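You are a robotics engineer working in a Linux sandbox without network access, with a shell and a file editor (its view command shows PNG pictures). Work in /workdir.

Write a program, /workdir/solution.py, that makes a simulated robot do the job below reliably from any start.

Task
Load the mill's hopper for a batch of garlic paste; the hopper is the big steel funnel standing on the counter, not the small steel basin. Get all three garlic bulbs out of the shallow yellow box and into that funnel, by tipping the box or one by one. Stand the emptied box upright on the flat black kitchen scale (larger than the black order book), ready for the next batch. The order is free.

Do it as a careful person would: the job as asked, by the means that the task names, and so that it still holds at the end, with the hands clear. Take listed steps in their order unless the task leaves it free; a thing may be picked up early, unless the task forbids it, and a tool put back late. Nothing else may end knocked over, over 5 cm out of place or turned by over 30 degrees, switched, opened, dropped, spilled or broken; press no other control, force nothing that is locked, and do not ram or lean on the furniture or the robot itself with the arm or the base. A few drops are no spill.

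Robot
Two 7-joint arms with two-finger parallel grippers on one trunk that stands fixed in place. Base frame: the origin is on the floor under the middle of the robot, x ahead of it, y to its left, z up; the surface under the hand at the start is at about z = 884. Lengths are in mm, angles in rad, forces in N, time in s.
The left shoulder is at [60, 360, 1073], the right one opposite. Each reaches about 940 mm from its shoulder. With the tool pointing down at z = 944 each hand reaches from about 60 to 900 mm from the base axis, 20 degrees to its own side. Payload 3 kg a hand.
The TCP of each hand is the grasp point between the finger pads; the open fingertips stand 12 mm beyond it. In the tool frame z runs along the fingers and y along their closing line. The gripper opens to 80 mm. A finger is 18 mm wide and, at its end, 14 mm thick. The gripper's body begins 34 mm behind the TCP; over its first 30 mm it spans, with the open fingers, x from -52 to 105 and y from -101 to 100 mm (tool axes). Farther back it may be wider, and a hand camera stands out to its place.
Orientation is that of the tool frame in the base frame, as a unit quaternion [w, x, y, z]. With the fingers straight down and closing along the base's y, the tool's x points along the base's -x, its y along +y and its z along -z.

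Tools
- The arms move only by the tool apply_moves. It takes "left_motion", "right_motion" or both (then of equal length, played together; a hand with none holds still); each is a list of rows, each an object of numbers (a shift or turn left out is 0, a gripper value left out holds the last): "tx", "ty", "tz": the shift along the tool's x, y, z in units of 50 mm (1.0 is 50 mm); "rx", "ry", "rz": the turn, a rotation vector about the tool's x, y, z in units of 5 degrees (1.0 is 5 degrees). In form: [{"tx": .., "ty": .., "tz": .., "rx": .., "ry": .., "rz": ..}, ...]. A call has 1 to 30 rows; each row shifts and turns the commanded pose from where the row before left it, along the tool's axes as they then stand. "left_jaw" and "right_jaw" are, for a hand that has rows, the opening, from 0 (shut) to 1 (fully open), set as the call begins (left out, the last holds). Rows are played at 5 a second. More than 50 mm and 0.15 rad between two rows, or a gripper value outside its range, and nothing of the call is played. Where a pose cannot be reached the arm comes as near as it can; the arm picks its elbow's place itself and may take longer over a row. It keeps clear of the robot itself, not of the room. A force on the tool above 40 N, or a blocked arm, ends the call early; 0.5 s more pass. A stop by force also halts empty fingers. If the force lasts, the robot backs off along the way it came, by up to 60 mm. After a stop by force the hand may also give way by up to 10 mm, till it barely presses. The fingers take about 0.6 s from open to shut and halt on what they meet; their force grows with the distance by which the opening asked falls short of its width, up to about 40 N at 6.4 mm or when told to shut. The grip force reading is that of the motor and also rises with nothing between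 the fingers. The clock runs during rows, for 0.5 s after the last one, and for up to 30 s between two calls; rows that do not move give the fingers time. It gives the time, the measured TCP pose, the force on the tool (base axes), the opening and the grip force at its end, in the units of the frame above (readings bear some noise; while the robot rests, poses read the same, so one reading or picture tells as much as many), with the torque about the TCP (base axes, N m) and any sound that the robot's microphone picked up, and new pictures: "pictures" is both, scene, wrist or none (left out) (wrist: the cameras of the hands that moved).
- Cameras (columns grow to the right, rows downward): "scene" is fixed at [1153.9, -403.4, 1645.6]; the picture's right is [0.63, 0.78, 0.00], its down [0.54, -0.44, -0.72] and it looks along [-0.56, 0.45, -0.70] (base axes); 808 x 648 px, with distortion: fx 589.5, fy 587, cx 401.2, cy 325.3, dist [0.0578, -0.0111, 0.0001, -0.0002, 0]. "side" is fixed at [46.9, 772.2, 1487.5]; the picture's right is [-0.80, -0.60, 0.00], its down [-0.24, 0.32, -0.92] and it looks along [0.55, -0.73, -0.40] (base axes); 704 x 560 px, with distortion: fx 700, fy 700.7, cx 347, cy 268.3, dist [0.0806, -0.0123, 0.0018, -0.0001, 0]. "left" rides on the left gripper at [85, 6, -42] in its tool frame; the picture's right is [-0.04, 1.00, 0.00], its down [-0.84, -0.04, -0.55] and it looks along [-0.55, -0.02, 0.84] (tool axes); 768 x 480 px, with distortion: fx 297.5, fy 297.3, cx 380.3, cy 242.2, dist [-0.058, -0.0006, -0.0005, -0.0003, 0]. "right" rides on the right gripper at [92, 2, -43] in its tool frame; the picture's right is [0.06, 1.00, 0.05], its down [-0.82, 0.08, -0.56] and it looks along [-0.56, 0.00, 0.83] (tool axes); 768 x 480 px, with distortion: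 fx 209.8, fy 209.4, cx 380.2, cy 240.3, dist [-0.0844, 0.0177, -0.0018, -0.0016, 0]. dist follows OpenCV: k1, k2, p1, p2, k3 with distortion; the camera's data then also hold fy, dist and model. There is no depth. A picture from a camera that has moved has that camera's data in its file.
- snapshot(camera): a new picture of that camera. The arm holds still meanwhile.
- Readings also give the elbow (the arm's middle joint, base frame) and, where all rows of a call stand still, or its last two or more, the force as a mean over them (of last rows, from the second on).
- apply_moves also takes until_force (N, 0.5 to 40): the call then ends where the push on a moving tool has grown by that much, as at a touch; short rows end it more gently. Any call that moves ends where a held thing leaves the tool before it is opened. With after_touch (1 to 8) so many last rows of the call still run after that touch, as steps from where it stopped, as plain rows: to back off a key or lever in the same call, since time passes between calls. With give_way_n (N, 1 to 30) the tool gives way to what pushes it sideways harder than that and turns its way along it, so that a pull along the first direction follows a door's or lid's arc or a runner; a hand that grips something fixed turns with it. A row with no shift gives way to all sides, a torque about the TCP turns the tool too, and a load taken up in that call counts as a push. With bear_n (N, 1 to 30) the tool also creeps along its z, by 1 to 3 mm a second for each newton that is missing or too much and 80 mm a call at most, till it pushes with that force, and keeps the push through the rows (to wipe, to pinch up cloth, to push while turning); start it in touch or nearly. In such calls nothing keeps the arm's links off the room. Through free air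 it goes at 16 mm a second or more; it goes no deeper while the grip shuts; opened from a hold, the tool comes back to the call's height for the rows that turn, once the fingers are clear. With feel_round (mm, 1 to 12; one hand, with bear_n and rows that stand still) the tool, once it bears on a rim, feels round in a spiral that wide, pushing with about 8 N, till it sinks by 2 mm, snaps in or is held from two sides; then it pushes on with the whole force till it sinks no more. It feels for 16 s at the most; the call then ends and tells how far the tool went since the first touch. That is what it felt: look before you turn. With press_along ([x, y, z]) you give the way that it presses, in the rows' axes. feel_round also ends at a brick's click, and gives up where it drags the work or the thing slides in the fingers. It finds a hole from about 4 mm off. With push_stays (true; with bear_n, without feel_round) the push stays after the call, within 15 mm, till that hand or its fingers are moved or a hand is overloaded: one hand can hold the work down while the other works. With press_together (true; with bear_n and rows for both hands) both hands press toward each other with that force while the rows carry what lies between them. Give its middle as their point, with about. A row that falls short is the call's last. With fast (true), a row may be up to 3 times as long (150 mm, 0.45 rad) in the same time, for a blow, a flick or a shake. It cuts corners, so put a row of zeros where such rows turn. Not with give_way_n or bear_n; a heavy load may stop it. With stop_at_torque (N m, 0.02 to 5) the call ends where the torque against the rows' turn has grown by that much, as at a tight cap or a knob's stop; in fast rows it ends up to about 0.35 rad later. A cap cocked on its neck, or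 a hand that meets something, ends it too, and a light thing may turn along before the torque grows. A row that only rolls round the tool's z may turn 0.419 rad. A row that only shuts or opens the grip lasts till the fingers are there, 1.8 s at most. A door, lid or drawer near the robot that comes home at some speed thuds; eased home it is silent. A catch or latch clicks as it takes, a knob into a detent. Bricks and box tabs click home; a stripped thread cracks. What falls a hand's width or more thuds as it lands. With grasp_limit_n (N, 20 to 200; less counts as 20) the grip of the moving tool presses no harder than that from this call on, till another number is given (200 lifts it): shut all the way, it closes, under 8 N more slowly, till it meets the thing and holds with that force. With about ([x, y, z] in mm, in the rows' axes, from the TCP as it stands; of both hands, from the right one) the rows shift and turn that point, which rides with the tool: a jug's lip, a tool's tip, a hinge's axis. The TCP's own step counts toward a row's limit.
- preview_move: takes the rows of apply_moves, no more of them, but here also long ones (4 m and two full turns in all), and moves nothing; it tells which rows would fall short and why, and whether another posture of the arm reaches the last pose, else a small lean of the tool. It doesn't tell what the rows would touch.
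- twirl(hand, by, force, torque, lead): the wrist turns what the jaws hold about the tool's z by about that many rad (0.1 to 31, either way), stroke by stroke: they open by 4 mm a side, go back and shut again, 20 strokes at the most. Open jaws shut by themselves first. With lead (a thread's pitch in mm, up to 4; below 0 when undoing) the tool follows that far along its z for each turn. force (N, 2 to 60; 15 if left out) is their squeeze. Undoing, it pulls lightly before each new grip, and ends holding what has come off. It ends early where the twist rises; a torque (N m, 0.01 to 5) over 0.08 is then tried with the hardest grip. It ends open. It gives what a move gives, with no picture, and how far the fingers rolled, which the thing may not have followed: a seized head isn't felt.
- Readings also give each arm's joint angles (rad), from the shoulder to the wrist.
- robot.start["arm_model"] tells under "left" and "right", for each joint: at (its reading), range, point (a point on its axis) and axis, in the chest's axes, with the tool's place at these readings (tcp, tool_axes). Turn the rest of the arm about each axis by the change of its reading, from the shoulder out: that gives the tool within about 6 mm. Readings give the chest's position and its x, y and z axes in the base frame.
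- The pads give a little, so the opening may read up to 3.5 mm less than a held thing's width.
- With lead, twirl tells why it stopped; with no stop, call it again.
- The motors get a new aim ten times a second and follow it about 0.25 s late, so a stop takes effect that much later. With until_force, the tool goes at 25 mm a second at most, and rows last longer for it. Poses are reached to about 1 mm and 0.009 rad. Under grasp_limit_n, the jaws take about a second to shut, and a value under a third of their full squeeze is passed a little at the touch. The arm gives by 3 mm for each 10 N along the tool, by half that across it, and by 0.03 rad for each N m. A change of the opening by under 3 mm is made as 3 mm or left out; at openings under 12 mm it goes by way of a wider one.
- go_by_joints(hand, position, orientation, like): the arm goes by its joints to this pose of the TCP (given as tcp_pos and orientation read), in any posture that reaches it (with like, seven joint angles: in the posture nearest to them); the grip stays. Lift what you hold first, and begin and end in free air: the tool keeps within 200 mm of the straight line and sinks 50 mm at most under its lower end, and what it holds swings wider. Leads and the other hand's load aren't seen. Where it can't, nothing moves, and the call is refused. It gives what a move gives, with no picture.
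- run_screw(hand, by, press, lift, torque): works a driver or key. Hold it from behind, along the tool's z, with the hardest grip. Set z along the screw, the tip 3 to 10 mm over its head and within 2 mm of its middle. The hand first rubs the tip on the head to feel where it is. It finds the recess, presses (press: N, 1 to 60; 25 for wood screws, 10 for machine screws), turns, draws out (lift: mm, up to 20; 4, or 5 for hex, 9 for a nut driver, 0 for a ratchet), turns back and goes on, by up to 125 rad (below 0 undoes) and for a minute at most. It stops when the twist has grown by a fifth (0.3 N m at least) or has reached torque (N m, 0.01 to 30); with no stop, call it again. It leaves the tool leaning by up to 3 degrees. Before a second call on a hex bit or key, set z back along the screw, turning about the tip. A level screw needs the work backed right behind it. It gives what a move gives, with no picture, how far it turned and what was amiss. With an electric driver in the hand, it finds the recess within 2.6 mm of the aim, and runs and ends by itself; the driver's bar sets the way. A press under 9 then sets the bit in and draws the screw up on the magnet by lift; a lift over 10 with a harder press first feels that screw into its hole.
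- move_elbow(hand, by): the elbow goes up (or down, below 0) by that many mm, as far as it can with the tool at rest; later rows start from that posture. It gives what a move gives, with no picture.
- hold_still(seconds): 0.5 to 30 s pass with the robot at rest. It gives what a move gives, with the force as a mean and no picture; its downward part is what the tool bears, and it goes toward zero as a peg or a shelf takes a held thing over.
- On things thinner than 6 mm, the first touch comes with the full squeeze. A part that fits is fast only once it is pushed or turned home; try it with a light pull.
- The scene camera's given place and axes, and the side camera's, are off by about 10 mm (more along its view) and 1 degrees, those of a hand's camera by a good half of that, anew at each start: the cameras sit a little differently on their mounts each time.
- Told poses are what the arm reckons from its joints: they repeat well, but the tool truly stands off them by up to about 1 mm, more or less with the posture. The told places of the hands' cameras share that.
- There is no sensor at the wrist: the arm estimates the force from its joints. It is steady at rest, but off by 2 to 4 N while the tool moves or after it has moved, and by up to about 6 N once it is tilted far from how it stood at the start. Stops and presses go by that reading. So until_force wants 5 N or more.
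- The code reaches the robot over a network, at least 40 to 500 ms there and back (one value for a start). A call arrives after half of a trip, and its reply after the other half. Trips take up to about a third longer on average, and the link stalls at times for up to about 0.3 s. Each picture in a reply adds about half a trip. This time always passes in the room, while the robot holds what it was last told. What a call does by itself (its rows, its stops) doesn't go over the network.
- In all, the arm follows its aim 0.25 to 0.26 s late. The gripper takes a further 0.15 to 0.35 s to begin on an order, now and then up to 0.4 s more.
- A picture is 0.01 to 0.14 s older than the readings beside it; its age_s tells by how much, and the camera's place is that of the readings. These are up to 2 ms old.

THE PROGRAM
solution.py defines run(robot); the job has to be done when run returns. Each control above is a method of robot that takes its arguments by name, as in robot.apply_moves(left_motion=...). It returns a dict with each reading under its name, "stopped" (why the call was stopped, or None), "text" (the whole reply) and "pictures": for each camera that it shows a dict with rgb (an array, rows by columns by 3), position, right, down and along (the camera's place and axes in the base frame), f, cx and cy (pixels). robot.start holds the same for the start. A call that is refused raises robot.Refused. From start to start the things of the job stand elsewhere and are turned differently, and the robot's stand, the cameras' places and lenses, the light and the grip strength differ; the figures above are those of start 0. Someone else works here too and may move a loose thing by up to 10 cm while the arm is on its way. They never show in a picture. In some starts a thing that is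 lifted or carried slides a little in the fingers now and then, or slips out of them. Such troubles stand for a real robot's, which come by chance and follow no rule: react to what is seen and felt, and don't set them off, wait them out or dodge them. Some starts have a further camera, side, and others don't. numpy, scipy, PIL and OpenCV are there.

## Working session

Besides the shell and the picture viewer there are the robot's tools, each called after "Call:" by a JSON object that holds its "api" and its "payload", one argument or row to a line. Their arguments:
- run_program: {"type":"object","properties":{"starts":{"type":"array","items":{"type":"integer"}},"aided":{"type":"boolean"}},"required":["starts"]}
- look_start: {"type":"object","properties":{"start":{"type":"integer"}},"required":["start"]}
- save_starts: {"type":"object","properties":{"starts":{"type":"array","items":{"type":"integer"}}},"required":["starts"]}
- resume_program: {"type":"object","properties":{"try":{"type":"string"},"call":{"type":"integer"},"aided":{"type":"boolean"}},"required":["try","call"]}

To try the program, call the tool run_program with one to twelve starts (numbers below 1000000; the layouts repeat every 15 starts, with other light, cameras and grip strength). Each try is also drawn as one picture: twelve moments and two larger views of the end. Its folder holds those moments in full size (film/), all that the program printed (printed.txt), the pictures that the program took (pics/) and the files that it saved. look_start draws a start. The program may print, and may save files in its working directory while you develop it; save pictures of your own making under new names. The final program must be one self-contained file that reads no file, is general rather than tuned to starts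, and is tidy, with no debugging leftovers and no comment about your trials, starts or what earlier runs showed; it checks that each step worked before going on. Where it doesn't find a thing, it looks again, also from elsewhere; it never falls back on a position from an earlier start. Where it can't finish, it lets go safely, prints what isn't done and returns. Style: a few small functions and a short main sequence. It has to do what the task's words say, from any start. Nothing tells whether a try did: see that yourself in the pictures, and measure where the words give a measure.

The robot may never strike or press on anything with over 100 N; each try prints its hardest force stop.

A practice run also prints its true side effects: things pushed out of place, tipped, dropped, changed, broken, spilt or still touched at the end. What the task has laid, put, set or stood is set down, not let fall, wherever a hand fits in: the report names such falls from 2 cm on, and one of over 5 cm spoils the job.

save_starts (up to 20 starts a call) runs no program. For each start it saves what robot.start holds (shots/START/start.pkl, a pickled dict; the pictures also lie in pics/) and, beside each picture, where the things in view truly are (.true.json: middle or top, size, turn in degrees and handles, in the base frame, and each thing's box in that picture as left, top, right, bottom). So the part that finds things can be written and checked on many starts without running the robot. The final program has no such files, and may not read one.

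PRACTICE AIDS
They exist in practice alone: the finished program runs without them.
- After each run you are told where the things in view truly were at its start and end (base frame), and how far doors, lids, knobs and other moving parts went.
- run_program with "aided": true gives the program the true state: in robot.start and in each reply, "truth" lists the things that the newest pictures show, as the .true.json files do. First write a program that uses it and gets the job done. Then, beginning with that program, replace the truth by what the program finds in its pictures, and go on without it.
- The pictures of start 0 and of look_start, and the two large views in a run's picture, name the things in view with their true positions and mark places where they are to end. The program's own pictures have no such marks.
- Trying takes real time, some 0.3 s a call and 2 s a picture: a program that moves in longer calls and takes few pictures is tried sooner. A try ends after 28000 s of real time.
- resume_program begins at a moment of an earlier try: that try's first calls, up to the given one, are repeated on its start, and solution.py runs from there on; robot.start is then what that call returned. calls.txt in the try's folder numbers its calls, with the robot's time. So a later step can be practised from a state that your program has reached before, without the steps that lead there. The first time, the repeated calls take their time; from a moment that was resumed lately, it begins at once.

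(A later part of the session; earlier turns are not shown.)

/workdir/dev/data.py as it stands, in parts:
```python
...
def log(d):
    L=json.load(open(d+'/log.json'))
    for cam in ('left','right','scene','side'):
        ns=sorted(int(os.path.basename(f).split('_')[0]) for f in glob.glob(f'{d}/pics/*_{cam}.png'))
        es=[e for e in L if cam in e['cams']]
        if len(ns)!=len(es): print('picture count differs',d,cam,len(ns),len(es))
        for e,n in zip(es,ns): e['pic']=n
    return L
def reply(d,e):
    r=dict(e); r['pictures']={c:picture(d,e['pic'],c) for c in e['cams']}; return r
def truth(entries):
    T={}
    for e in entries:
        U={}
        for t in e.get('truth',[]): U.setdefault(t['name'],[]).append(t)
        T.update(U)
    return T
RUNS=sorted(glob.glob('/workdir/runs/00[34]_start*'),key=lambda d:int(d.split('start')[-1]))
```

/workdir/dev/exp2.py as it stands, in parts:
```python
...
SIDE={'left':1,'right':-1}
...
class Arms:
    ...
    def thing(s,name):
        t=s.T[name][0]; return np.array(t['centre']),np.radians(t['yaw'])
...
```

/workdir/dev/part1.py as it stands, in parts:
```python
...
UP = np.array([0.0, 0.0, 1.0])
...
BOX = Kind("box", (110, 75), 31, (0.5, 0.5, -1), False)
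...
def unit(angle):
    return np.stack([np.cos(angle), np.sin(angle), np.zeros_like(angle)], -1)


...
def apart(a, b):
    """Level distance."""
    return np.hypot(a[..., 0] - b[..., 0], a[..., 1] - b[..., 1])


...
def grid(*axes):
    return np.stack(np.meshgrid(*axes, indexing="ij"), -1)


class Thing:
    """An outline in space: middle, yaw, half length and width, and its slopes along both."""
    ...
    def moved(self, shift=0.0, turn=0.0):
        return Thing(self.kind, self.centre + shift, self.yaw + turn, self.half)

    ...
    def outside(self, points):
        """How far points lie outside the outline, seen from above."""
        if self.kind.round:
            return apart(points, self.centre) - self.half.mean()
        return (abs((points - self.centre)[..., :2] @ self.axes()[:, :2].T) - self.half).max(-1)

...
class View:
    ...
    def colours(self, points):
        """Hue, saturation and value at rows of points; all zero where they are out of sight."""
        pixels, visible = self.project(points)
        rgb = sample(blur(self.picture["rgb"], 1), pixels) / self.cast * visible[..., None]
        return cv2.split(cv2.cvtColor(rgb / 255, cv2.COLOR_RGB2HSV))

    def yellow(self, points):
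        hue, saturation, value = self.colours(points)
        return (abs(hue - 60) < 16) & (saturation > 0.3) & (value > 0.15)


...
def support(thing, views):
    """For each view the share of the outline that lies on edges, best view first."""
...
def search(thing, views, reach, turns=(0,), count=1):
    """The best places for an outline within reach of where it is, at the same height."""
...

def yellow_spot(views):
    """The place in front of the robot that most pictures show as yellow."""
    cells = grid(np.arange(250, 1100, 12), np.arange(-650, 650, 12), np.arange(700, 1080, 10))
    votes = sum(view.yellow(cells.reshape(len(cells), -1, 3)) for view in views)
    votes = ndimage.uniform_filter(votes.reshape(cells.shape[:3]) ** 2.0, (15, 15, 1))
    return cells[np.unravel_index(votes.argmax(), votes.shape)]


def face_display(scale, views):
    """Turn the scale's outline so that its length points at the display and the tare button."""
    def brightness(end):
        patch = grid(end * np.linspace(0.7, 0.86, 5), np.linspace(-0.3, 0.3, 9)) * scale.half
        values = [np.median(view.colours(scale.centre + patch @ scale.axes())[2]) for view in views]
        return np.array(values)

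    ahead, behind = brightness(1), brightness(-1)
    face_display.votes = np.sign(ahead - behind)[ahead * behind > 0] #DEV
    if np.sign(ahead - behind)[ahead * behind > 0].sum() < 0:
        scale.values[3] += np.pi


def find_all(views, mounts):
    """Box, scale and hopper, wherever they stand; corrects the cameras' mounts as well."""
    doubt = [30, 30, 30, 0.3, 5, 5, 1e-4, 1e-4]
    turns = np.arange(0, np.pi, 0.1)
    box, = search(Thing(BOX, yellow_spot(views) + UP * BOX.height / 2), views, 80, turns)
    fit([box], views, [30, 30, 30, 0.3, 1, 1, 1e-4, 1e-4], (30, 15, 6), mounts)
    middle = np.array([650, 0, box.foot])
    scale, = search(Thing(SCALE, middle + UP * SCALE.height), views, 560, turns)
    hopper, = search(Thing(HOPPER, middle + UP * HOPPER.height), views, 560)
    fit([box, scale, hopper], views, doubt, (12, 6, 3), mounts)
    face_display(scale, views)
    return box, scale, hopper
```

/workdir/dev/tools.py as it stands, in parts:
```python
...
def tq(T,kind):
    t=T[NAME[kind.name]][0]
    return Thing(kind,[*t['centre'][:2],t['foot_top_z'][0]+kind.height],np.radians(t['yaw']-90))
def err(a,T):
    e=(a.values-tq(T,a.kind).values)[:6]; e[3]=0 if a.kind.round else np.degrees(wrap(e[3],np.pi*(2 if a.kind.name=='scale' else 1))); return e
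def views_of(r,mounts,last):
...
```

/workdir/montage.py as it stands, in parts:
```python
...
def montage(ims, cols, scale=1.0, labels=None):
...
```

```bash
cd /workdir && cat dev/exp2.py && cat dev/logwrap.py
```

```text
import numpy as np, cv2
from scipy.spatial.transform import Rotation as Rot
SIDE={'left':1,'right':-1}
DOWN=Rot.from_euler('y',np.pi)
def unit(a): return np.array([np.cos(a),np.sin(a),0.])
def wrap(a,period=2*np.pi): return (a+period/2)%period-period/2
def pose(p,yaw,lean=0.,toward=0.): return np.array([*p,yaw,lean*np.sin(toward),-lean*np.cos(toward)])
def axes(q): return Rot.from_rotvec([q[4],q[5],0])*Rot.from_euler('z',q[3])*DOWN
def up(q,d): return q+[0,0,d,0,0,0]
def at_z(q,z): return up(q,z-q[2])
def shoulder(h): return np.array([60,360*SIDE[h],1073.])
def bearing(h,p): d=p[:3]-shoulder(h); return np.arctan2(d[1],d[0])
def dist(h,p): return np.hypot(*(p[:3]-shoulder(h))[:2])
def own_yaw(h,p,yaw): m=bearing(h,p)-SIDE[h]*np.pi/4; return m+wrap(yaw-m)
class Arms:
    def __init__(s,robot): s.robot=robot; s.now=robot.start; s.T={}; s.see(robot.start)
    def see(s,r):
        T={}
        for t in r['truth']: T.setdefault(t['name'],[]).append(t)
        s.T.update(T)
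    def pose(s,h):
        p=np.array(s.now[h+'_tcp_pos'],float); r=Rot.from_quat(s.now[h+'_orientation'],scalar_first=True)
        lean=Rot.align_vectors([r.apply([0,0,1])],[[0,0,-1]])[0]
        yaw=(lean.inv()*r*DOWN.inv()).as_rotvec()[2]
        return np.array([*p,own_yaw(h,p,yaw),*lean.as_rotvec()[:2]])
    def rows(s,h,way,step):
        path=[s.pose(h)]
        for q in way:
            d=q-path[-1]; n=int(max(np.linalg.norm(d[:3]),np.linalg.norm(d[3:])*340)/step)+1
            path+=list(np.linspace(path[-1],q,n+1)[1:])
        return [dict(zip(('tx','ty','tz','rx','ry','rz'),map(float,[*(axes(a).inv().apply((b-a)[:3])/50),*((axes(a).inv()*axes(b)).as_rotvec(degrees=True)/5)]))) for a,b in zip(path,path[1:])]
    def move(s,ways,step=45.,jaw=None,pictures=None,**kw):
        rows={h:s.rows(h,w,step) for h,w in ways.items()}; n=max(map(len,rows.values()))
        for h in rows:
            rows[h]+=[{}]*(n-len(rows[h]))
            if pictures: rows[h]+=[{}]*2
            if jaw is not None: kw[h+'_jaw']=jaw/80
        n=max(map(len,rows.values()))
        for i in range(0,n,30):
            if pictures and i+30>=n: kw['pictures']=pictures
            s.now=s.robot.apply_moves(**{h+'_motion':r[i:i+30] for h,r in rows.items()},**kw); s.see(s.now)
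            if s.now['stopped']: break
        for h,w in ways.items():
            e=s.pose(h)-w[-1]
            if (s.now['stopped'] and step!=3) or (np.linalg.norm(e[:3])>6 and step!=3) or np.linalg.norm(e[3:])>.03: print('move',h,'t',s.now['time_s'],'to',w[-1].round(2),'err',e.round(2),s.now['stopped'])
        return not s.now['stopped']
    def grip(s,h,w,n=4,**kw):
        s.now=s.robot.apply_moves(**{h+'_motion':[{}]*n,h+'_jaw':w/80},**kw); s.see(s.now)
        return s.now[h+'_opening']
    def snap(s,*cams):
        for c in cams:
            if c in s.robot.start['pictures']: s.see(s.robot.snapshot(camera=c))
    def thing(s,name):
        t=s.T[name][0]; return np.array(t['centre']),np.radians(t['yaw'])
def park(h,z0): return pose([290,470*SIDE[h],z0+250],-SIDE[h]*1.2)
def move_box(A,z0):
    for attempt in range(4):
        c,yaw=A.thing('yellow food box'); sc,sy=A.thing('kitchen scale')
        tgt=sc+12*unit(sy+np.pi/2)
        if np.hypot(*(tgt-c)[:2])<8: return
        best=[]
        for h in SIDE:
            for a in (0,np.pi):
                for b in (0,np.pi):
                    for f in (1,-1):
                        g=c+73.5*unit(yaw+a); turn=wrap(sy+np.pi/2+b-yaw-a); g2=tgt+73.5*unit(yaw+a+turn)
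                        y1=own_yaw(h,g,yaw+a+f*np.pi/2); y2=y1+turn
                        tw=max(abs(y-bearing(h,p)+SIDE[h]*np.pi/4) for y,p in((y1,g),(y2,g2)))
                        cost=max(dist(h,g),dist(h,g2),740)+20*abs(turn)+500*max(0,tw-2.5)+5*tw+max(0,330-dist(h,g2))
                        best.append((cost,h,a,f,turn))
        cost,h,a,f,turn=min(best)
        def grasp():
            c,yaw=A.thing('yellow food box'); g=c+73.5*unit(yaw+a)+[0,0,10.5]
            return pose(g,own_yaw(h,g,yaw+a+f*np.pi/2))
        A.move({h:[at_z(A.pose(h),z0+200),up(grasp(),150)]},jaw=35,pictures='wrist')
        A.move({h:[up(grasp(),60)]},pictures='wrist')
        g=grasp()
        A.move({h:[up(g,60),up(g,30)]},pictures='wrist')
        if np.linalg.norm(grasp()-g)>3: print('box moved late'); continue
        if not A.move({h:[g]},step=5,until_force=8): continue
        A.grip(h,0,grasp_limit_n=200)
        ok=A.move({h:[at_z(g,z0+58)]},step=10)
        for k in range(3):
            if not ok: break
            sc,sy=A.thing('kitchen scale'); tgt=sc+12*unit(sy+np.pi/2)
            y2=g[3]+turn+wrap(sy-g[3]-turn,np.pi); g2=at_z(pose(tgt+73.5*unit(y2-f*np.pi/2),y2),z0+58)
            if np.linalg.norm(A.pose(h)-g2)<4: break
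            ok=A.move({h:[g2]},step=20,pictures='both'); A.snap('side',*[o for o in SIDE if o!=h])
        if ok: A.move({h:[up(g2,-25)]},step=3,until_force=6)
        A.grip(h,25); A.move({h:[at_z(A.pose(h),z0+200)]},step=25,pictures='both')
        A.move({h:[park(h,z0)]})
def move_bulbs(A,z0):
    for attempt in range(7):
        A.snap('scene')
        fc,_=A.thing('mill hopper'); h=min(SIDE,key=lambda h:dist(h,fc))
        def loose(): 
            fc,_=A.thing('mill hopper')
            return [np.array(b['centre']) for b in A.T['garlic bulb'] if np.hypot(*(np.array(b['centre'])-fc)[:2])>60]
        bs=loose()
        if not bs: A.snap('side'); bs=loose()
        if not bs: break
        k=3-len(bs)
        b=min(bs,key=lambda b:np.linalg.norm(b-fc))
        def grasp():
            p=min(loose() or [b],key=lambda q:np.linalg.norm(q-b)); _,yaw=A.thing('yellow food box')
            be=bearing(h,p); y=be+wrap(yaw+np.pi/2-be,np.pi)
            if np.hypot(*(p-105*unit(y)-fc)[:2])<110: y=own_yaw(h,p,y+np.pi*(1-.2*SIDE[h]))
            return pose(p-[0,0,1],y,max(0,dist(h,p)-770)/190,be)
        A.move({h:[at_z(A.pose(h),z0+200),at_z(grasp(),z0+200)]},jaw=80,pictures='wrist')
        A.move({h:[up(grasp(),80)]},pictures='wrist')
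        g=grasp()
        A.move({h:[up(g,80),up(g,42)]},pictures='wrist')
        if np.linalg.norm(grasp()-g)>3: print('bulb moved late'); continue
        if not A.move({h:[g]},step=5,until_force=8): continue
        w=A.grip(h,0,n=6,grasp_limit_n=20)
        ok=A.move({h:[at_z(g,z0+90)]},step=15)
        for j in range(3):
            if not ok: break
            fc,_=A.thing('mill hopper'); be=bearing(h,fc)
            f=at_z(pose(fc+[0,18,-24][k]*unit(be),be,max(0,dist(h,fc)-755)/190,be),z0+[81,81,92][k]); top=at_z(pose(f[:3],be,max(0,dist(h,f)-745)/190,be),z0+180)
            if np.linalg.norm(A.pose(h)-top)<5: break
            d=top-g; side=at_z(g+d*max(0,1-200/np.hypot(*d[:2])),z0+90)
            ok=A.move({h:[side,at_z(side,z0+155),top] if j==0 else [top]},step=30,pictures='wrist')
        ok=ok and A.move({h:[up(f,30)]},step=15)
        if ok:
            A.move({h:[f]},step=4,until_force=6); A.grip(h,w+10)
        else: A.grip(h,80,pictures='both'); A.snap('side',*[o for o in SIDE if o!=h])
        A.move({h:[up(top,20) if ok else at_z(A.pose(h),z0+200)]},step=25,pictures='wrist')
    A.move({h:[park(h,z0)]})
def run(robot):
    np.set_printoptions(suppress=True)
    A=Arms(robot); z0=A.T['yellow food box'][0]['foot_top_z'][0]
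    A.move({h:[at_z(A.pose(h),z0+240)] for h in SIDE})
    for x,y,z,yaw,lean in [(450,170,240,0,-.35),(680,180,230,-.3,0),(560,210,220,-1.6,0),(430,300,220,-.6,.35)]:
        A.move({h:[pose([x,y*s,z0+z],yaw*s,lean,yaw*s)] for h,s in SIDE.items()},pictures='wrist')
    A.move({h:[park(h,z0)] for h in SIDE},pictures='both'); A.snap('side')
    fc,_=A.thing('mill hopper'); c,_=A.thing('yellow food box'); h=min(SIDE,key=lambda h:dist(h,fc))
    if dist(h,c)<700: move_bulbs(A,z0); move_box(A,z0)
    else: move_box(A,z0); move_bulbs(A,z0)
    A.snap('side','left','right','scene')


# ---- development wrapper: logs every call's readings and truth beside the pictures ----
import json as _json, traceback as _tb
class _Logged:
    def __init__(s, robot):
        s._r=robot; s.start=robot.start; s.Refused=robot.Refused; s.n=0; s.log=[]; s._add('start',{},robot.start)
    def _add(s,name,kw,r):
        e={k:v for k,v in r.items() if k not in('pictures','arm_model')}
        e.update(n=s.n,call=name,cams=list(r.get('pictures') or {}),where=[f.name for f in _tb.extract_stack() if not f.name.startswith('_')][-7:],
                 kw={k:(len(v) if k.endswith('motion') else v) for k,v in kw.items()})
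        s.log.append(e)
    def __getattr__(s,name):
        f=getattr(s._r,name)
        def _g(**kw):
            s.n+=1; r=f(**kw); s._add(name,kw,r); return r
        return _g
_run=run
def run(robot):
    L=_Logged(robot)
    try: _run(L)
    finally: _json.dump(L.log,open('log.json','w'),default=lambda o:o.tolist() if hasattr(o,'tolist') else str(o))
```

```bash
cd /workdir && cat dev/data.py dev/tools.py dev/t3.py dev/events.py montage.py
```

```text
import json,glob,cv2,numpy as np,pickle,os
def picture(d,n,cam):
    p=json.load(open(f'{d}/pics/{n:03d}_{cam}.json'))
    p={k:(np.array(v,float) if isinstance(v,list) else v) for k,v in p.items()}
    p['rgb']=cv2.imread(f'{d}/pics/{n:03d}_{cam}.png')[:,:,::-1].copy()
    return p
def log(d):
    L=json.load(open(d+'/log.json'))
    for cam in ('left','right','scene','side'):
        ns=sorted(int(os.path.basename(f).split('_')[0]) for f in glob.glob(f'{d}/pics/*_{cam}.png'))
        es=[e for e in L if cam in e['cams']]
        if len(ns)!=len(es): print('picture count differs',d,cam,len(ns),len(es))
        for e,n in zip(es,ns): e['pic']=n
    return L
def reply(d,e):
    r=dict(e); r['pictures']={c:picture(d,e['pic'],c) for c in e['cams']}; return r
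def truth(entries):
    T={}
    for e in entries:
        U={}
        for t in e.get('truth',[]): U.setdefault(t['name'],[]).append(t)
        T.update(U)
    return T
RUNS=sorted(glob.glob('/workdir/runs/00[34]_start*'),key=lambda d:int(d.split('start')[-1]))
from data import *; from part1 import *; import time,sys
sys.path.append('/workdir'); from montage import montage
np.set_printoptions(suppress=True,precision=1,linewidth=200)
NAME={'box':'yellow food box','scale':'kitchen scale','hopper':'mill hopper'}
def tq(T,kind):
    t=T[NAME[kind.name]][0]
    return Thing(kind,[*t['centre'][:2],t['foot_top_z'][0]+kind.height],np.radians(t['yaw']-90))
def err(a,T):
    e=(a.values-tq(T,a.kind).values)[:6]; e[3]=0 if a.kind.round else np.degrees(wrap(e[3],np.pi*(2 if a.kind.name=='scale' else 1))); return e
def views_of(r,mounts,last):
    last.update({k:v for k,v in r.items() if k.startswith(('left_','right_'))})
    out=[]
    for c,p in r['pictures'].items():
        hid=None
        if c in SIDE:
            hold=35<last[c+'_opening']<60 and last[c+'_gripper_force']>5
            hid=np.array(last[c+'_tcp_pos'])+Rotation.from_quat(last[c+'_orientation'],scalar_first=True).apply([25,0,27] if hold else [9,0,18])
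        out.append(View(c,p,mounts.setdefault(c,np.zeros(6)),hid))
    return out
def draw(v,things):
    im=v.picture['rgb'][:,:,::-1].copy()
    for t in things:
        px,_,off,ok=edges(t,v,6)
        for p,o in zip(px[ok],off[ok]): cv2.circle(im,tuple(np.round(p).astype(int)),2,(0,255,0) if abs(o)<3 else (0,0,255),-1)
    return im
from tools import *
import part1
S=part1.search
def s2(thing,views,reach,turns=(0,),count=1):
    r=S(thing,views,reach,turns,8); sc=part1.search.scores
    far=[s for t,s in zip(r,sc) if apart(t.centre,r[0].centre)>30]
    s2.m.append(f'{sc[0]:.1f}/{(far+[0])[0]:.1f}'); return r[:count]
part1.search=s2
out={}
for d in RUNS:
    L=log(d); T=truth(L[:8]); mounts={}; last={}; s2.m=[]
    V=[v for e in L[:7] for v in views_of(reply(d,e),mounts,last)]
    t=time.time(); p=yellow_spot(V[:3])-tq(T,BOX).centre
    th=find_all(V,mounts)
    print(d[-7:],round(time.time()-t,1),p,*s2.m,*[err(a,T) for a in th],[round(float(support(a,V)[2]),2) for a in th],int(abs(face_display.votes.sum())),len(face_display.votes))
    out[d]=(mounts,[a.values for a in th])
pickle.dump(out,open('cal.pkl','wb'))
import json,sys,numpy as np
for d in sys.argv[1:]:
    L=json.load(open(d+'/log.json')); last={}
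    print('==',d)
    for e in L:
        for t in e.get('truth',[]):
            if t['name'] in('garlic bulb','ballpoint pen','dish cloth','tissue box') : continue
            c=np.array(t['centre']); k=t['name']
            if k in last and np.linalg.norm(c-last[k][0])>2 and not(k=='yellow food box' and min(e.get('left_opening',0),e.get('right_opening',0))<30):
                print('  calls',last[k][1],'->',e['n'],'t',e.get('time_s'),k,c-last[k][0],'tilt',t.get('tilt'),e['where'][-2:],e.get('left_tcp_pos'),e.get('right_tcp_pos'))
            last[k]=(c,e['n'])
        extra=[k for k in e if 'sound' in k or 'heard' in k or 'micro' in k]
        if extra: print('  call',e['n'],[(k,e[k]) for k in extra])
import sys, cv2, numpy as np
def montage(ims, cols, scale=1.0, labels=None):
    out=[]
    for i,im in enumerate(ims):
        im=cv2.resize(im,None,fx=scale,fy=scale,interpolation=cv2.INTER_AREA)
        if labels: cv2.putText(im,str(labels[i]),(5,20),0,0.7,(0,255,0),2)
        out.append(im)
    h=max(o.shape[0] for o in out); w=max(o.shape[1] for o in out)
    out=[cv2.copyMakeBorder(o,0,h-o.shape[0],0,w-o.shape[1],cv2.BORDER_CONSTANT) for o in out]
    while len(out)%cols: out.append(np.zeros_like(out[0]))
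    return np.vstack([np.hstack(out[i:i+cols]) for i in range(0,len(out),cols)])
```

View /workdir/start0/pics/000_scene.png

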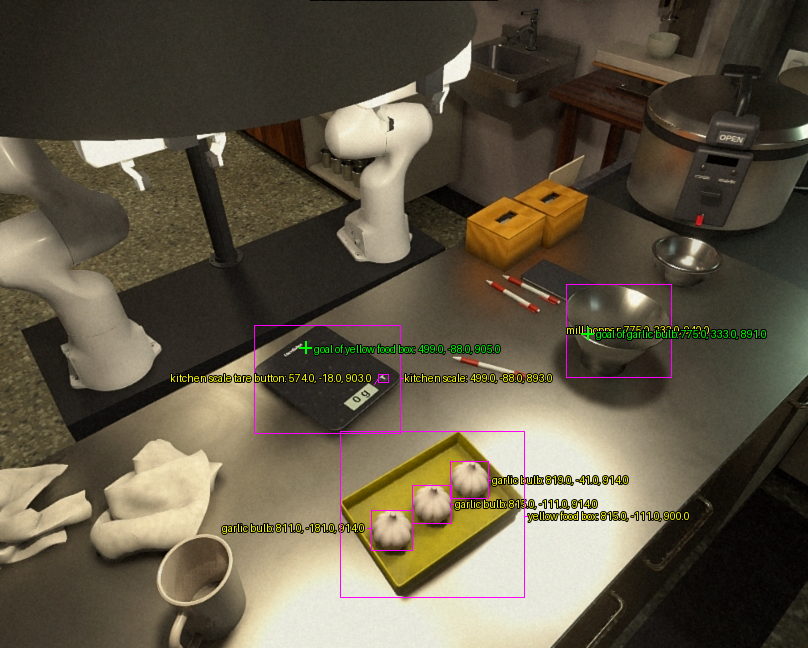

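```bash
cd /workdir && ls runs/004_start9 runs/004_start9/pics | head -100; python -c "
import json
L=json.load(open('runs/004_start9/log.json'))
for e in L: print(e['n'],e['call'],e['where'][-3:],e['kw'],e.get('time_s'),e['cams'],e.get('stopped'))
" | cut -c1-220 | head -40
```

```text
runs/004_start9:
calls.txt
film
film.png
log.json
pics
printed.txt
solution.py

runs/004_start9/pics:
000_left.json
000_left.png
000_right.json
000_right.png
000_scene.json
000_scene.png
000_side.json
000_side.png
002_left.json
002_left.png
002_right.json
002_right.png
003_left.json
003_left.png
003_right.json
003_right.png
005_left.json
005_left.png
005_right.json
005_right.png
006_left.json
006_left.png
006_right.json
006_right.png
008_left.json
008_left.png
008_right.json
008_right.png
008_scene.json
008_scene.png
009_side.json
009_side.png
010_right.json
010_right.png
012_right.json
012_right.png
013_right.json
013_right.png
018_right.json
018_right.png
018_scene.json
018_scene.png
019_side.json
019_side.png
020_left.json
020_left.png
022_right.json
022_right.png
022_scene.json
022_scene.png
024_right.json
024_right.png
026_right.json
026_right.png
027_right.json
027_right.png
032_right.json
032_right.png
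032_scene.json
032_scene.png
033_side.json
033_side.png
034_left.json
034_left.png
038_right.json
038_right.png
038_scene.json
038_scene.png
040_scene.json
040_scene.png
041_left.json
041_left.png
043_left.json
043_left.png
044_left.json
044_left.png
050_left.json
050_left.png
055_left.json
055_left.png
057_scene.json
057_scene.png
058_left.json
058_left.png
059_left.json
059_left.png
061_left.json
061_left.png
066_left.json
066_left.png
0 start ['<module>', 'run'] {} 0.0 ['scene', 'right', 'left', 'side'] None
1 apply_moves ['run', 'run', 'move'] {'left_motion': 3, 'right_motion': 3} 1.4 [] None
2 apply_moves ['run', 'run', 'move'] {'left_motion': 7, 'right_motion': 7, 'pictures': 'wrist'} 3.8 ['right', 'left'] None
3 apply_moves ['run', 'run', 'move'] {'left_motion': 8, 'right_motion': 8, 'pictures': 'wrist'} 6.9 ['right', 'left'] None
4 apply_moves ['run', 'run', 'move'] {'left_motion': 12, 'right_motion': 12, 'pictures': 'wrist'} 10.8 ['right', 'left'] None
5 apply_moves ['run', 'run', 'move'] {'left_motion': 11, 'right_motion': 11, 'pictures': 'wrist'} 14.5 ['right', 'left'] None
6 apply_moves ['run', 'run', 'move'] {'left_motion': 8, 'right_motion': 8, 'pictures': 'both'} 17.6 ['scene', 'right', 'left'] None
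7 snapshot ['run', 'run', 'snap'] {'camera': 'side'} None ['side'] None
8 apply_moves ['run', 'move_box', 'move'] {'right_motion': 17, 'right_jaw': 0.4375, 'pictures': 'wrist'} 23.5 ['right'] None
9 apply_moves ['run', 'move_box', 'move'] {'right_motion': 4, 'pictures': 'wrist'} 25.6 ['right'] None
10 apply_moves ['run', 'move_box', 'move'] {'right_motion': 4, 'pictures': 'wrist'} 27.6 ['right'] None
11 apply_moves ['run', 'move_box', 'move'] {'right_motion': 7, 'until_force': 8} 30.3 [] None
12 apply_moves ['run', 'move_box', 'grip'] {'right_motion': 4, 'right_jaw': 0.0, 'grasp_limit_n': 200} 32.5 [] None
13 apply_moves ['run', 'move_box', 'move'] {'right_motion': 4} 34.2 [] None
14 apply_moves ['run', 'move_box', 'move'] {'right_motion': 19, 'pictures': 'both'} 36.0 ['scene', 'right'] stopped in row 4 (right hand): the held thing left the tool; the commanded pose is now the measured one
15 snapshot ['run', 'move_box', 'snap'] {'camera': 'side'} None ['side'] None
16 snapshot ['run', 'move_box', 'snap'] {'camera': 'left'} None ['left'] None
17 apply_moves ['run', 'move_box', 'grip'] {'right_motion': 4, 'right_jaw': 0.3125} 40.0 [] None
18 apply_moves ['run', 'move_box', 'move'] {'right_motion': 8, 'pictures': 'both'} 42.8 ['scene', 'right'] None
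19 apply_moves ['run', 'move_box', 'move'] {'right_motion': 12} 47.4 [] None
20 apply_moves ['run', 'move_box', 'move'] {'right_motion': 16, 'right_jaw': 0.4375, 'pictures': 'wrist'} 52.4 ['right'] None
21 apply_moves ['run', 'move_box', 'move'] {'right_motion': 5, 'pictures': 'wrist'} 54.6 ['right'] None
22 apply_moves ['run', 'move_box', 'move'] {'right_motion': 4, 'pictures': 'wrist'} 56.7 ['right'] None
23 apply_moves ['run', 'move_box', 'move'] {'right_motion': 6, 'until_force': 8} 59.2 [] None
24 apply_moves ['run', 'move_box', 'grip'] {'right_motion': 4, 'right_jaw': 0.0, 'grasp_limit_n': 200} 61.6 [] None
25 apply_moves ['run', 'move_box', 'move'] {'right_motion': 4} 63.4 [] None
26 apply_moves ['run', 'move_box', 'move'] {'right_motion': 17, 'pictures': 'both'} 67.8 ['scene', 'right'] None
27 snapshot ['run', 'move_box', 'snap'] {'camera': 'side'} None ['side'] None
28 snapshot ['run', 'move_box', 'snap'] {'camera': 'left'} None ['left'] None
29 apply_moves ['run', 'move_box', 'move'] {'right_motion': 9, 'until_force': 6} 72.3 [] stopped in row 7 (right hand): the force on the tool changed by as much as was asked; the commanded pose now lies on the row's line
30 apply_moves ['run', 'move_box', 'grip'] {'right_motion': 4, 'right_jaw': 0.3125} 74.5 [] None
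31 apply_moves ['run', 'move_box', 'move'] {'right_motion': 9, 'pictures': 'both'} 77.3 ['scene', 'right'] None
32 apply_moves ['run', 'move_box', 'move'] {'right_motion': 7} 80.2 [] None
33 snapshot ['run', 'move_bulbs', 'snap'] {'camera': 'scene'} None ['scene'] None
34 apply_moves ['run', 'move_bulbs', 'move'] {'left_motion': 19, 'left_jaw': 1.0, 'pictures': 'wrist'} 85.8 ['left'] None
35 apply_moves ['run', 'move_bulbs', 'move'] {'left_motion': 4, 'pictures': 'wrist'} 87.8 ['left'] None
36 apply_moves ['run', 'move_bulbs', 'move'] {'left_motion': 4, 'pictures': 'wrist'} 89.9 ['left'] None
37 apply_moves ['run', 'move_bulbs', 'move'] {'left_motion': 9, 'until_force': 8} 92.9 [] None
38 apply_moves ['run', 'move_bulbs', 'grip'] {'left_motion': 6, 'left_jaw': 0.0, 'grasp_limit_n': 20} 96.4 [] None
39 apply_moves ['run', 'move_bulbs', 'move'] {'left_motion': 3} 98.0 [] None
```

```bash
cd /workdir/dev && python - <<'E'
import re
s=open('part1.py').read()
a=s.index('def yellow_spot'); b=s.index('def face_display')
s=s[:a]+'''def yellow_patch(views):
    """The box's rough place: where the pictures agree on a yellow patch of its shape."""
    cells = grid(np.arange(150, 1200, 12), np.arange(-700, 700, 12), np.arange(700, 1080, 10))
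    votes = sum(view.yellow(cells.reshape(len(cells), -1, 3)) for view in views)
    votes = np.float32(votes.reshape(cells.shape[:3]))
    around = grid(*[np.arange(-168, 169, 12)] * 2, [0])[:, :, 0]
    shapes = [Thing(BOX, np.zeros(3), turn) for turn in np.arange(0, np.pi, 0.15)]
    scores = np.array([cv2.filter2D(votes, -1, (shape.outside(around) < 0) - 0.4) for shape in shapes])
    turn, *cell = np.unravel_index(scores.argmax(), scores.shape)
    return shapes[turn].moved(cells[tuple(cell)])


'''+s[b:]
s=s.replace("    box, = search(Thing(BOX, yellow_spot(views) + UP * BOX.height / 2), views, 80, turns)\n","    box = yellow_patch(views)\n")
open('part1.py','w').write(s)
E
cat > t4.py <<'E'
from tools import *
for d in RUNS:
    L=log(d); T=truth(L[:8]); mounts={}; last={}
    V=[v for e in L[:7] for v in views_of(reply(d,e),mounts,last)]
    V0=[v for v in V[:4] if v.name!='side'][:3]
    t=time.time(); a=yellow_patch(V0); t1=time.time()-t; b=yellow_patch(V)
    print(d[-7:],round(t1,1),round(time.time()-t-t1,1),err(a,T)[:4],err(b,T)[:4])
E
python t4.py
```

```text
_start1 0.8 1.3 [-6.   4.   5.  -0.9] [-6.   4.  -5.  -0.9]
_start2 0.7 0.9 [-5.  -2.   7.   1.1] [ -5.   -2.  -13.    1.1]
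_start3 0.5 0.9 [ -7.  -11.   13.    3.5] [ -7.  -11.   -7.    3.5]
_start4 0.5 0.9 [-2.   1.  -1.   5.1] [ -2.    1.  -11.    5.1]
_start5 0.5 0.9 [ -6.    1.  -18.    2.5] [ -6.    1.  -28.    2.5]
_start6 0.5 1.0 [ 0.  -6.  -3.   5.3] [ 0.  -6.  -3.   5.3]
_start7 0.6 0.9 [-12.    8.   13.    1.9] [  0.    8.  -17.    1.9]
_start8 0.5 0.9 [  3.    3.  -26.   -3.7] [  3.    3.  -26.   -3.7]
_start9 0.6 1.2 [ -5.    7.  -18.    2.1] [ -5.    7.  -18.    2.1]
start10 0.7 1.1 [-8.  -2.   4.   1.1] [ -8.   10.  -16.    1.1]
start11 0.5 1.0 [  2.  -10.    2.    1.9] [  2.  -10.    2.    1.9]
start12 0.6 1.1 [-21.   -5.    3.   -5.7] [  3.   -5.  -17.    2.9]
start13 0.6 1.1 [-6.  -4.  12.  -3.9] [-18.   -4.    2.   -3.9]
start14 0.7 1.1 [-1.   6.  11.   0.3] [-1.   6.  11.   0.3]
start15 0.7 1.2 [-17.   -1.   -5.   -1.1] [-17.   11.  -15.   -1.1]
start18 0.7 1.1 [-7.   1.   3.   3.5] [-7.   1.  -7.   3.5]
```

```bash
cd /workdir/dev && sed -i 's/return shapes\[turn\].moved(cells\[tuple(cell)\])/return shapes[turn].moved(cells[tuple(cell)] + UP * BOX.height \/ 3)/' part1.py && sed -i 's/p=yellow_spot(V\[:3\])-tq(T,BOX).centre/p=""/' t3.py && python t3.py
```

```text
_start1 8.7  19.1/11.5 5.1/1.2 [-1.8 -0.5  1.6  0.4 -1.  -0.5] [-0.3 -0.9 -0.   0.5  0.2 -0.6] [-1.6 -0.8 -0.3  0.   0.1  0.1] [0.76, 0.71, 0.69] 8 10
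_start2 8.0  12.8/9.0 6.1/1.2 [-0.1  0.2  1.7 -0.4 -1.6 -0.7] [ 0.2  0.6  0.7 -0.6 -0.5 -0.4] [ 0.8  0.2  1.5  0.  -0.8  0. ] [0.71, 0.68, 0.74] 9 9
_start3 8.6  19.5/12.2 8.6/2.0 [-0.4 -0.1  1.2  0.1  0.1  0.1] [ 0.3 -1.3  1.2 -0.2 -0.2 -0.4] [-0.4 -0.3  0.9  0.   0.4  0.2] [0.71, 0.78, 0.76] 8 8
_start4 7.5  21.5/7.2 5.4/1.2 [-0.2  0.  -1.6  0.4 -0.  -0.7] [-0.3  0.9 -1.1 -0.2 -0.4 -0.6] [ 1.4 -1.4 -0.5  0.  -0.7  0. ] [0.71, 0.71, 0.74] 8 10
_start5 8.4  21.6/14.0 3.7/1.6 [-0.   0.2 -0.1  0.4  0.2 -0.2] [-0.6 -0.2  0.3 -0.1 -0.4 -0.5] [-0.1  0.4  0.1  0.  -0.2 -1.3] [0.78, 0.78, 0.67] 9 9
_start6 7.7  20.7/7.8 4.8/1.1 [-1.5  0.6  0.5  0.2 -1.8 -2. ] [ 1.   0.1 -0.7  0.1 -0.8 -0.8] [-0.3  0.4 -1.4  0.  -0.4  0.5] [0.71, 0.72, 0.57] 5 7
_start7 7.3  23.6/10.7 5.3/1.6 [ 0.2 -0.6  2.9  0.5  0.2 -0.2] [ 0.7  0.3  2.8  0.2 -0.5 -0.3] [-0.  -1.8  4.6  0.   0.3  1.1] [0.71, 0.71, 0.6] 6 8
_start8 7.5  24.1/13.0 4.4/1.5 [-1.2  0.4 -3.2  0.1  0.2 -1. ] [ 0.2 -0.7 -2.5 -0.  -1.  -0.5] [ 0.5 -0.5 -1.8  0.   0.8 -0.2] [0.64, 0.76, 0.66] 6 8
_start9 7.2  22.5/11.1 3.9/1.5 [ 0.3 -0.2 -1.9  0.2  0.5  0. ] [-0.7 -0.2 -1.   0.3 -0.1 -0.2] [-0.1  0.3 -1.1  0.   1.  -0.1] [0.71, 0.76, 0.57] 7 7
start10 7.3  24.6/8.5 5.9/2.1 [-1.4 -0.9 -0.3  0.6  0.2 -0.5] [-1.3 -0.3  0.  -0.4 -0.6 -0.6] [-0.8 -0.7  0.9  0.   0.9 -0.3] [0.71, 0.76, 0.66] 6 8
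start11 7.4  13.3/8.0 7.5/1.7 [-0.8  0.2  1.3  0.6 -0.8 -0.6] [-1.6 -0.2  2.1 -0.2 -1.1  0.3] [-0.7  0.5  1.5  0.   0.3 -0.4] [0.78, 0.71, 0.71] 8 8
start12 8.1  20.6/11.3 5.6/1.6 [-1.1  0.7  1.7 -0.3 -1.3 -0.9] [-1.  -0.   1.2  0.3 -0.8 -1.3] [ 0.4 -0.3  1.9  0.  -0.6 -0.5] [0.68, 0.72, 0.74] 9 9
start13 6.8  15.0/9.8 6.5/1.3 [-0.3 -0.6  0.1 -0.4  0.2  0.3] [ 0.5  0.4  1.1 -0.3 -0.8 -0.8] [ 0.9 -0.5  0.3  0.   0.1  0.2] [0.78, 0.71, 0.78] 9 9
start14 7.7  14.5/9.4 6.3/1.3 [-0.6 -1.   2.5 -0.6 -0.5 -1.2] [ 0.5 -0.2  2.7  0.3 -1.  -0.9] [ 0.6 -1.2  1.1  0.  -0.1  0.7] [0.71, 0.65, 0.7] 9 9
start15 7.4  24.0/12.7 4.7/1.5 [-0.6 -0.3  0.4 -0.4  0.1 -0.3] [-0.1 -0.   0.4 -0.4 -0.5 -0.6] [ 0.   0.4  1.6  0.  -0.8 -0.8] [0.71, 0.72, 0.67] 8 8
start18 9.5  19.8/8.4 7.8/1.5 [-0.2 -0.5  2.7 -0.   0.3  0.3] [ 0.7 -1.1  3.7 -0.3 -0.6 -0.4] [-0.2 -0.8  2.4  0.  -0.1 -0.2] [0.74, 0.71, 0.72] 10 10
```

```bash
cd /workdir/dev && cat > t5.py <<'E'
from tools import *
ims=[];labs=[]
for d in [RUNS[0],RUNS[4],RUNS[8]]:
    L=log(d)
    es=[e for e in L if 'move_bulbs' in e['where'] and e['call']=='apply_moves' and e['cams']]
    T=truth(L[:8]); hc=tq(T,HOPPER).centre
    for e in es:
        h=e['cams'][0]
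        if apart(np.array(e[h+'_tcp_pos']),hc)<40 and (e[h+'_opening']>60 or len(ims)%4==0):
            ims.append(reply(d,e)['pictures'][h]['rgb'][:,130:630,::-1].copy()); labs.append(f"{d[-7:]} {e['n']}")
cv2.imwrite('../v/hop.png',montage(ims,4,0.7,labs))
E
python t5.py
```

```text
(no output)
```

View /workdir/v/hop.png

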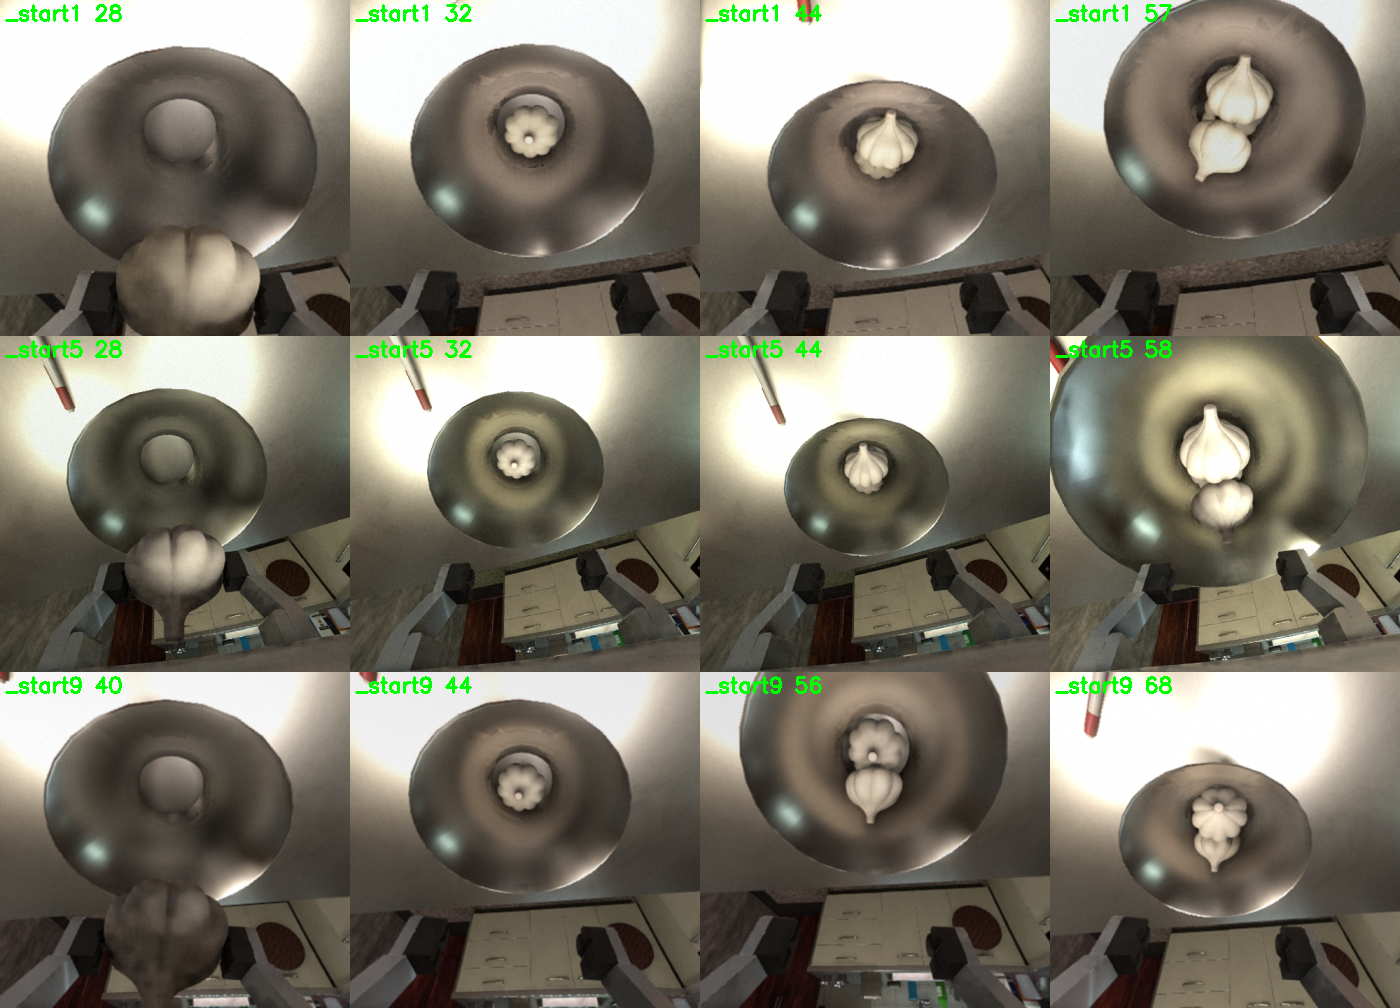

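```bash
cd /workdir/dev && cat > t6.py <<'E'
from tools import *
cal=pickle.load(open('cal.pkl','rb')); rng=np.random.default_rng(0)
def refind(thing,views,doubt):
    turns=(0,) if thing.kind.round else np.arange(-.8,.81,.1)
    guesses=[thing.moved()]+search(thing,views,140,turns,2)
    for g in guesses: fit([g],views,doubt,(10,4))
    sc=[support(g,views) for g in guesses]
    k=int(np.argmax([s.sum() for s in sc]))
    return guesses[k],sc,k
for d in RUNS:
    L=log(d); mounts,vals=cal[d]; last={}; th=[Thing(k,v[:3],v[3],v[4:6]) for k,v in zip((BOX,SCALE,HOPPER),vals)]
    out=[];t0=time.time()
    for i,e in enumerate(L):
        if not e['cams'] or i<6: continue
        V=views_of(reply(d,e),mounts,last); T=truth(L[:i+1])
        for v in V:
            if v.name=='scene': scene=v
        if i in (8,9,10):
            a=rng.uniform(0,6.3); prior=th[0].moved(unit(a)*rng.uniform(0,100),rng.uniform(-.5,.5))
            b,sc,k=refind(prior,V+[scene],[30,30,1e-3,.3,1e-3,1e-3,1e-4,1e-4])
            out.append(f"{err(b,T)[[0,1,3]]} {sc[k].sum():.2f}/{max([s.sum() for s in sc if s.sum()<sc[k].sum()-.1]+[0]):.2f}")
    print(d[-7:],*out)
E
time python t6.py
```

```text
_start1 [-0.7 -0.6  0.6] 1.49/0.77 [-0.8 -0.2  1. ] 1.23/0.73 [-1.2 -0.3  0.7] 1.08/0.51
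_start2 [ 0.1 -1.3 -0.6] 1.53/0.93 [-0.8 -1.2 -0.5] 1.39/0.27 [-0.8  0.1 -0.8] 1.15/0.54
_start3 [-0.6  0.   0.1] 1.41/0.76 [-0.1 -0.1 -0. ] 1.41/0.12 [-0.5 -0.2  0.1] 1.23/0.55
_start4 [-0.6 -1.4  0.2] 1.53/1.06 [-0.3 -0.8  0.3] 1.30/0.93 [-1.5 -0.3 -0. ] 1.01/0.62
_start5 [0.3 0.4 0.4] 1.61/1.09 [0.4 0.2 0.4] 1.53/0.71 [0.3 0.3 0.3] 1.44/1.06
_start6 [-1.1 -0.6  0.5] 1.53/0.18 [-1.7  0.1  0.2] 1.37/0.68 [-1.6  0.8 -0. ] 1.08/0.21
_start7 [0.6 0.9 0.2] 1.51/0.93 [-0.3 -0.5  0.2] 1.23/0.67 [-0.7 -0.4  0.4] 1.08/0.29
_start8 [-0.5  1.   0.1] 1.53/0.94 [-0.8  0.8  0.2] 1.34/1.01 [-0.7  0.2  0.2] 1.12/0.77
_start9 [-0.3  0.   0.2] 1.50/0.59 [-0.6 -0.1 -0.1] 1.18/0.76 [-0.2 -0.1 -0.4] 1.02/0.80
start10 [-0.5 -0.5  0.3] 1.53/0.84 [-0.5 -0.4  0.3] 1.39/0.73 [-0.9 -1.1  0.8] 1.06/0.83
start11 [-0.8  0.4  0.4] 1.41/0.88 [-0.5  0.5  0.4] 1.52/0.83 [-0.2  0.4  0.6] 1.49/0.83
start12 [-0.5  1.2 -0.3] 1.52/0.81 [-0.2  0.9 -0.5] 1.24/0.57 [-1.1  0.9 -0.3] 0.77/0.65
start13 [-0.3 -0.2 -0.5] 1.53/0.73 [-0.2 -0.3 -0.4] 1.40/0.26 [-0.  -0.3 -0.4] 1.27/0.34
start14 [-0.7 -0.6 -0.8] 1.53/0.83 [-0.8 -0.5 -0.9] 1.41/0.21 [-1.1 -0.5 -1.1] 1.25/0.74
start15 [-0.8  0.2 -0.4] 1.53/0.84 [-1.   0.3 -0.4] 1.44/0.89 [-0.9  0.2 -0.4] 1.23/0.82
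start18 [ 0.1 -0.4  0.2] 1.41/0.65 [-0.5  0.2  0.3] 1.34/0.83 [-0.3  0.1  0.4] 1.46/0.75
real	0m25.012s
user	0m24.330s
sys	0m0.356s
```

```bash
cd /workdir/dev && cat > t7.py <<'E'
from tools import *
cal=pickle.load(open('cal.pkl','rb')); rng=np.random.default_rng(0)
rows=[]
for d in RUNS:
    L=log(d); mounts,vals=cal[d]; last={}; th=[Thing(k,v[:3],v[3],v[4:6]) for k,v in zip((BOX,SCALE,HOPPER),vals)]
    dz=th[0].centre[2]-tq(truth(L[:8]),BOX).centre[2]
    for i,e in enumerate(L):
        last.update({k:v for k,v in e.items() if k.startswith(('left_','right_'))})
        if not e['cams'] or 'move_bulbs' not in e['where'] or e['call']!='apply_moves': continue
        T=truth(L[:i+1]); box=tq(T,BOX).moved(UP*dz); h=e['cams'][0]
        if h not in SIDE or box.outside(np.array(e[h+'_tcp_pos']))>0: continue
        V=views_of(reply(d,e),mounts,last)
        tb=np.array([t['centre'] for t in e['truth'] if t['name']=='garlic bulb'])
        if not len(tb): continue
        height=e[h+'_tcp_pos'][2]-box.foot
        for b in search(Thing(BULB,box.centre+UP*(24-31)),V,120,count=6):
            if box.outside(b.centre)>-15: continue
            fit([b],V,[10,10,1e-3,1e-4,1,1,1e-4,1e-4],(10,5))
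            k=apart(tb,b.centre).argmin(); er=(b.centre-tb[k])[:2]
            patch=b.centre+grid(np.arange(-15,16,5),np.arange(-15,16,5),[0])[:,:,0]
            rows.append((int(d.split('start')[-1]),e['n'],height,apart(np.array(e[h+'_tcp_pos']),b.centre),*er,support(b,V)[0],V[0].yellow(patch).mean(),np.median(V[0].colours(patch)[1]),*b.half))
R=np.array(rows); np.save('bulbs.npy',R)
np.set_printoptions(precision=2)
good=np.hypot(R[:,4],R[:,5])<15
for lo,hi in((0,80),(80,130),(130,300)):
    m=(R[:,2]>lo)&(R[:,2]<=hi); g=R[m&good&((R[:,3]<20)|(lo>100))]; b=R[m&~good]
    print(lo,hi,len(g),'err',np.percentile(np.hypot(g[:,4],g[:,5]),[50,90,100]),'mean',g[:,4:6].mean(0),'sup',np.percentile(g[:,6],[0,5,50]),'yel',np.percentile(g[:,7],[50,95,100]),'sat',np.percentile(g[:,8],[50,95,100]),'half',g[:,9:].mean(0))
    print('   false',len(b),'sup',np.percentile(b[:,6],[50,95,100]),'yel',np.percentile(b[:,7],[0,5,50]))
    print(b[(b[:,7]<.5)&(b[:,6]>.3)])
E
time python t7.py
```

```text
0 80 58 err [ 5.96  7.04 14.73] mean [-1.53  3.02] sup [0.34 0.53 0.69] yel [0.   0.02 0.22] sat [0.08 0.23 0.3 ] half [26.95 25.17]
   false 109 sup [0.22 0.4  0.45] yel [0.   0.2  0.98]
[]
80 130 58 err [4.12 5.89 6.76] mean [-0.81  2.2 ] sup [0.6  0.64 0.7 ] yel [0.   0.02 0.04] sat [0.07 0.21 0.28] half [27.08 26.01]
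   false 138 sup [0.31 0.4  0.45] yel [0.   0.36 1.  ]
[[ 11.    10.   106.67 107.41 -38.75  33.77   0.31   0.37   0.27  25.97  26.45]
 [ 11.    15.   107.37  52.91 -50.57  14.22   0.31   0.12   0.24  24.6   24.77]
 [ 11.    20.   107.77 108.81 -39.18  34.23   0.31   0.33   0.26  25.48  26.73]
 [ 12.    23.   107.32  52.44 -32.85  40.73   0.4    0.45   0.64  24.39  24.95]]
130 300 125 err [2.58 4.75 7.3 ] mean [-0.11  0.87] sup [0.42 0.5  0.64] yel [0.   0.   0.02] sat [0.08 0.18 0.26] half [26.66 26.25]
   false 128 sup [0.34 0.4  0.43] yel [0.06 0.25 1.  ]
[[ 10.    46.   182.54  48.61  41.96  25.3    0.31   0.45   0.26  26.86  26.45]
 [ 11.    14.   197.87 150.18 -49.73   5.95   0.37   0.1    0.24  25.51  25.81]
 [ 11.    29.   198.57 149.23 -51.03   5.04   0.33   0.1    0.24  25.33  26.24]
 [ 11.    34.   198.57 149.8  -50.94   6.37   0.33   0.12   0.23  25.82  25.54]
 [ 11.    39.   197.77 150.12 -50.76   6.37   0.32   0.14   0.23  25.55  25.63]]
real	0m48.558s
user	0m49.789s
sys	0m0.612s
```

```bash
cd /workdir/dev && cat > t8.py <<'E'
from tools import *
cal=pickle.load(open('cal.pkl','rb')); rng=np.random.default_rng(0)
rows=[]
for d in RUNS:
    L=log(d); mounts,vals=cal[d]; last={}; th=[Thing(k,v[:3],v[3],v[4:6]) for k,v in zip((BOX,SCALE,HOPPER),vals)]
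    dz=th[0].centre[2]-tq(truth(L[:8]),BOX).centre[2]
    for i,e in enumerate(L):
        last.update({k:v for k,v in e.items() if k.startswith(('left_','right_'))})
        if not e['cams'] or 'move_bulbs' not in e['where'] or e['call']!='apply_moves': continue
        T=truth(L[:i+1]); box=tq(T,BOX).moved(UP*dz); h=e['cams'][0]
        if h not in SIDE or box.outside(np.array(e[h+'_tcp_pos']))>0: continue
        tcp=np.array(e[h+'_tcp_pos'])
        tb=[t for t in e['truth'] if t['name']=='garlic bulb' and apart(np.array(t['centre']),tcp)<20]
        if not len(tb): continue
        V=views_of(reply(d,e),mounts,last); c=np.array(tb[0]['centre'])
        R=Rotation.from_quat(e[h+'_orientation'],scalar_first=True)
        row=[tcp[2]-box.foot]
        for H in (24,27,29):
            b=Thing(BULB,[*c[:2],box.foot+H]); fit([b],V,[10,10,1e-3,1e-4,1,1,1e-4,1e-4],(10,5))
            row+=[*R.inv().apply((b.centre-c)*[1,1,0])[:2]]
        row+=[*Rotation.from_euler('z',-tb[0]['yaw'],degrees=True).apply(b.centre-c)[:2]]
        rows.append(row)
R=np.array(rows)
for lo,hi in((0,80),(80,130),(130,300)):
    m=(R[:,0]>lo)&(R[:,0]<=hi); print(R[m].mean(0),R[m].std(0))
E
time python t8.py
```

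```text
[70.1  5.3  0.4  7.5  0.4  8.3  0.3 -3.9  1.3] [1.5 1.1 0.9 1.4 0.9 2.  0.9 7.2 2.1]
[108.1   4.    0.5   5.7   0.5   6.6   0.5  -3.2   1.2] [1.6 1.  0.8 1.3 0.8 1.4 0.8 5.7 1.5]
[186.8   2.1   0.4   3.3   0.4   4.1   0.4  -2.7   0.6] [7.9 1.2 0.7 1.2 0.8 1.1 0.8 3.3 0.8]
real	0m25.486s
user	0m25.547s
sys	0m0.120s
```

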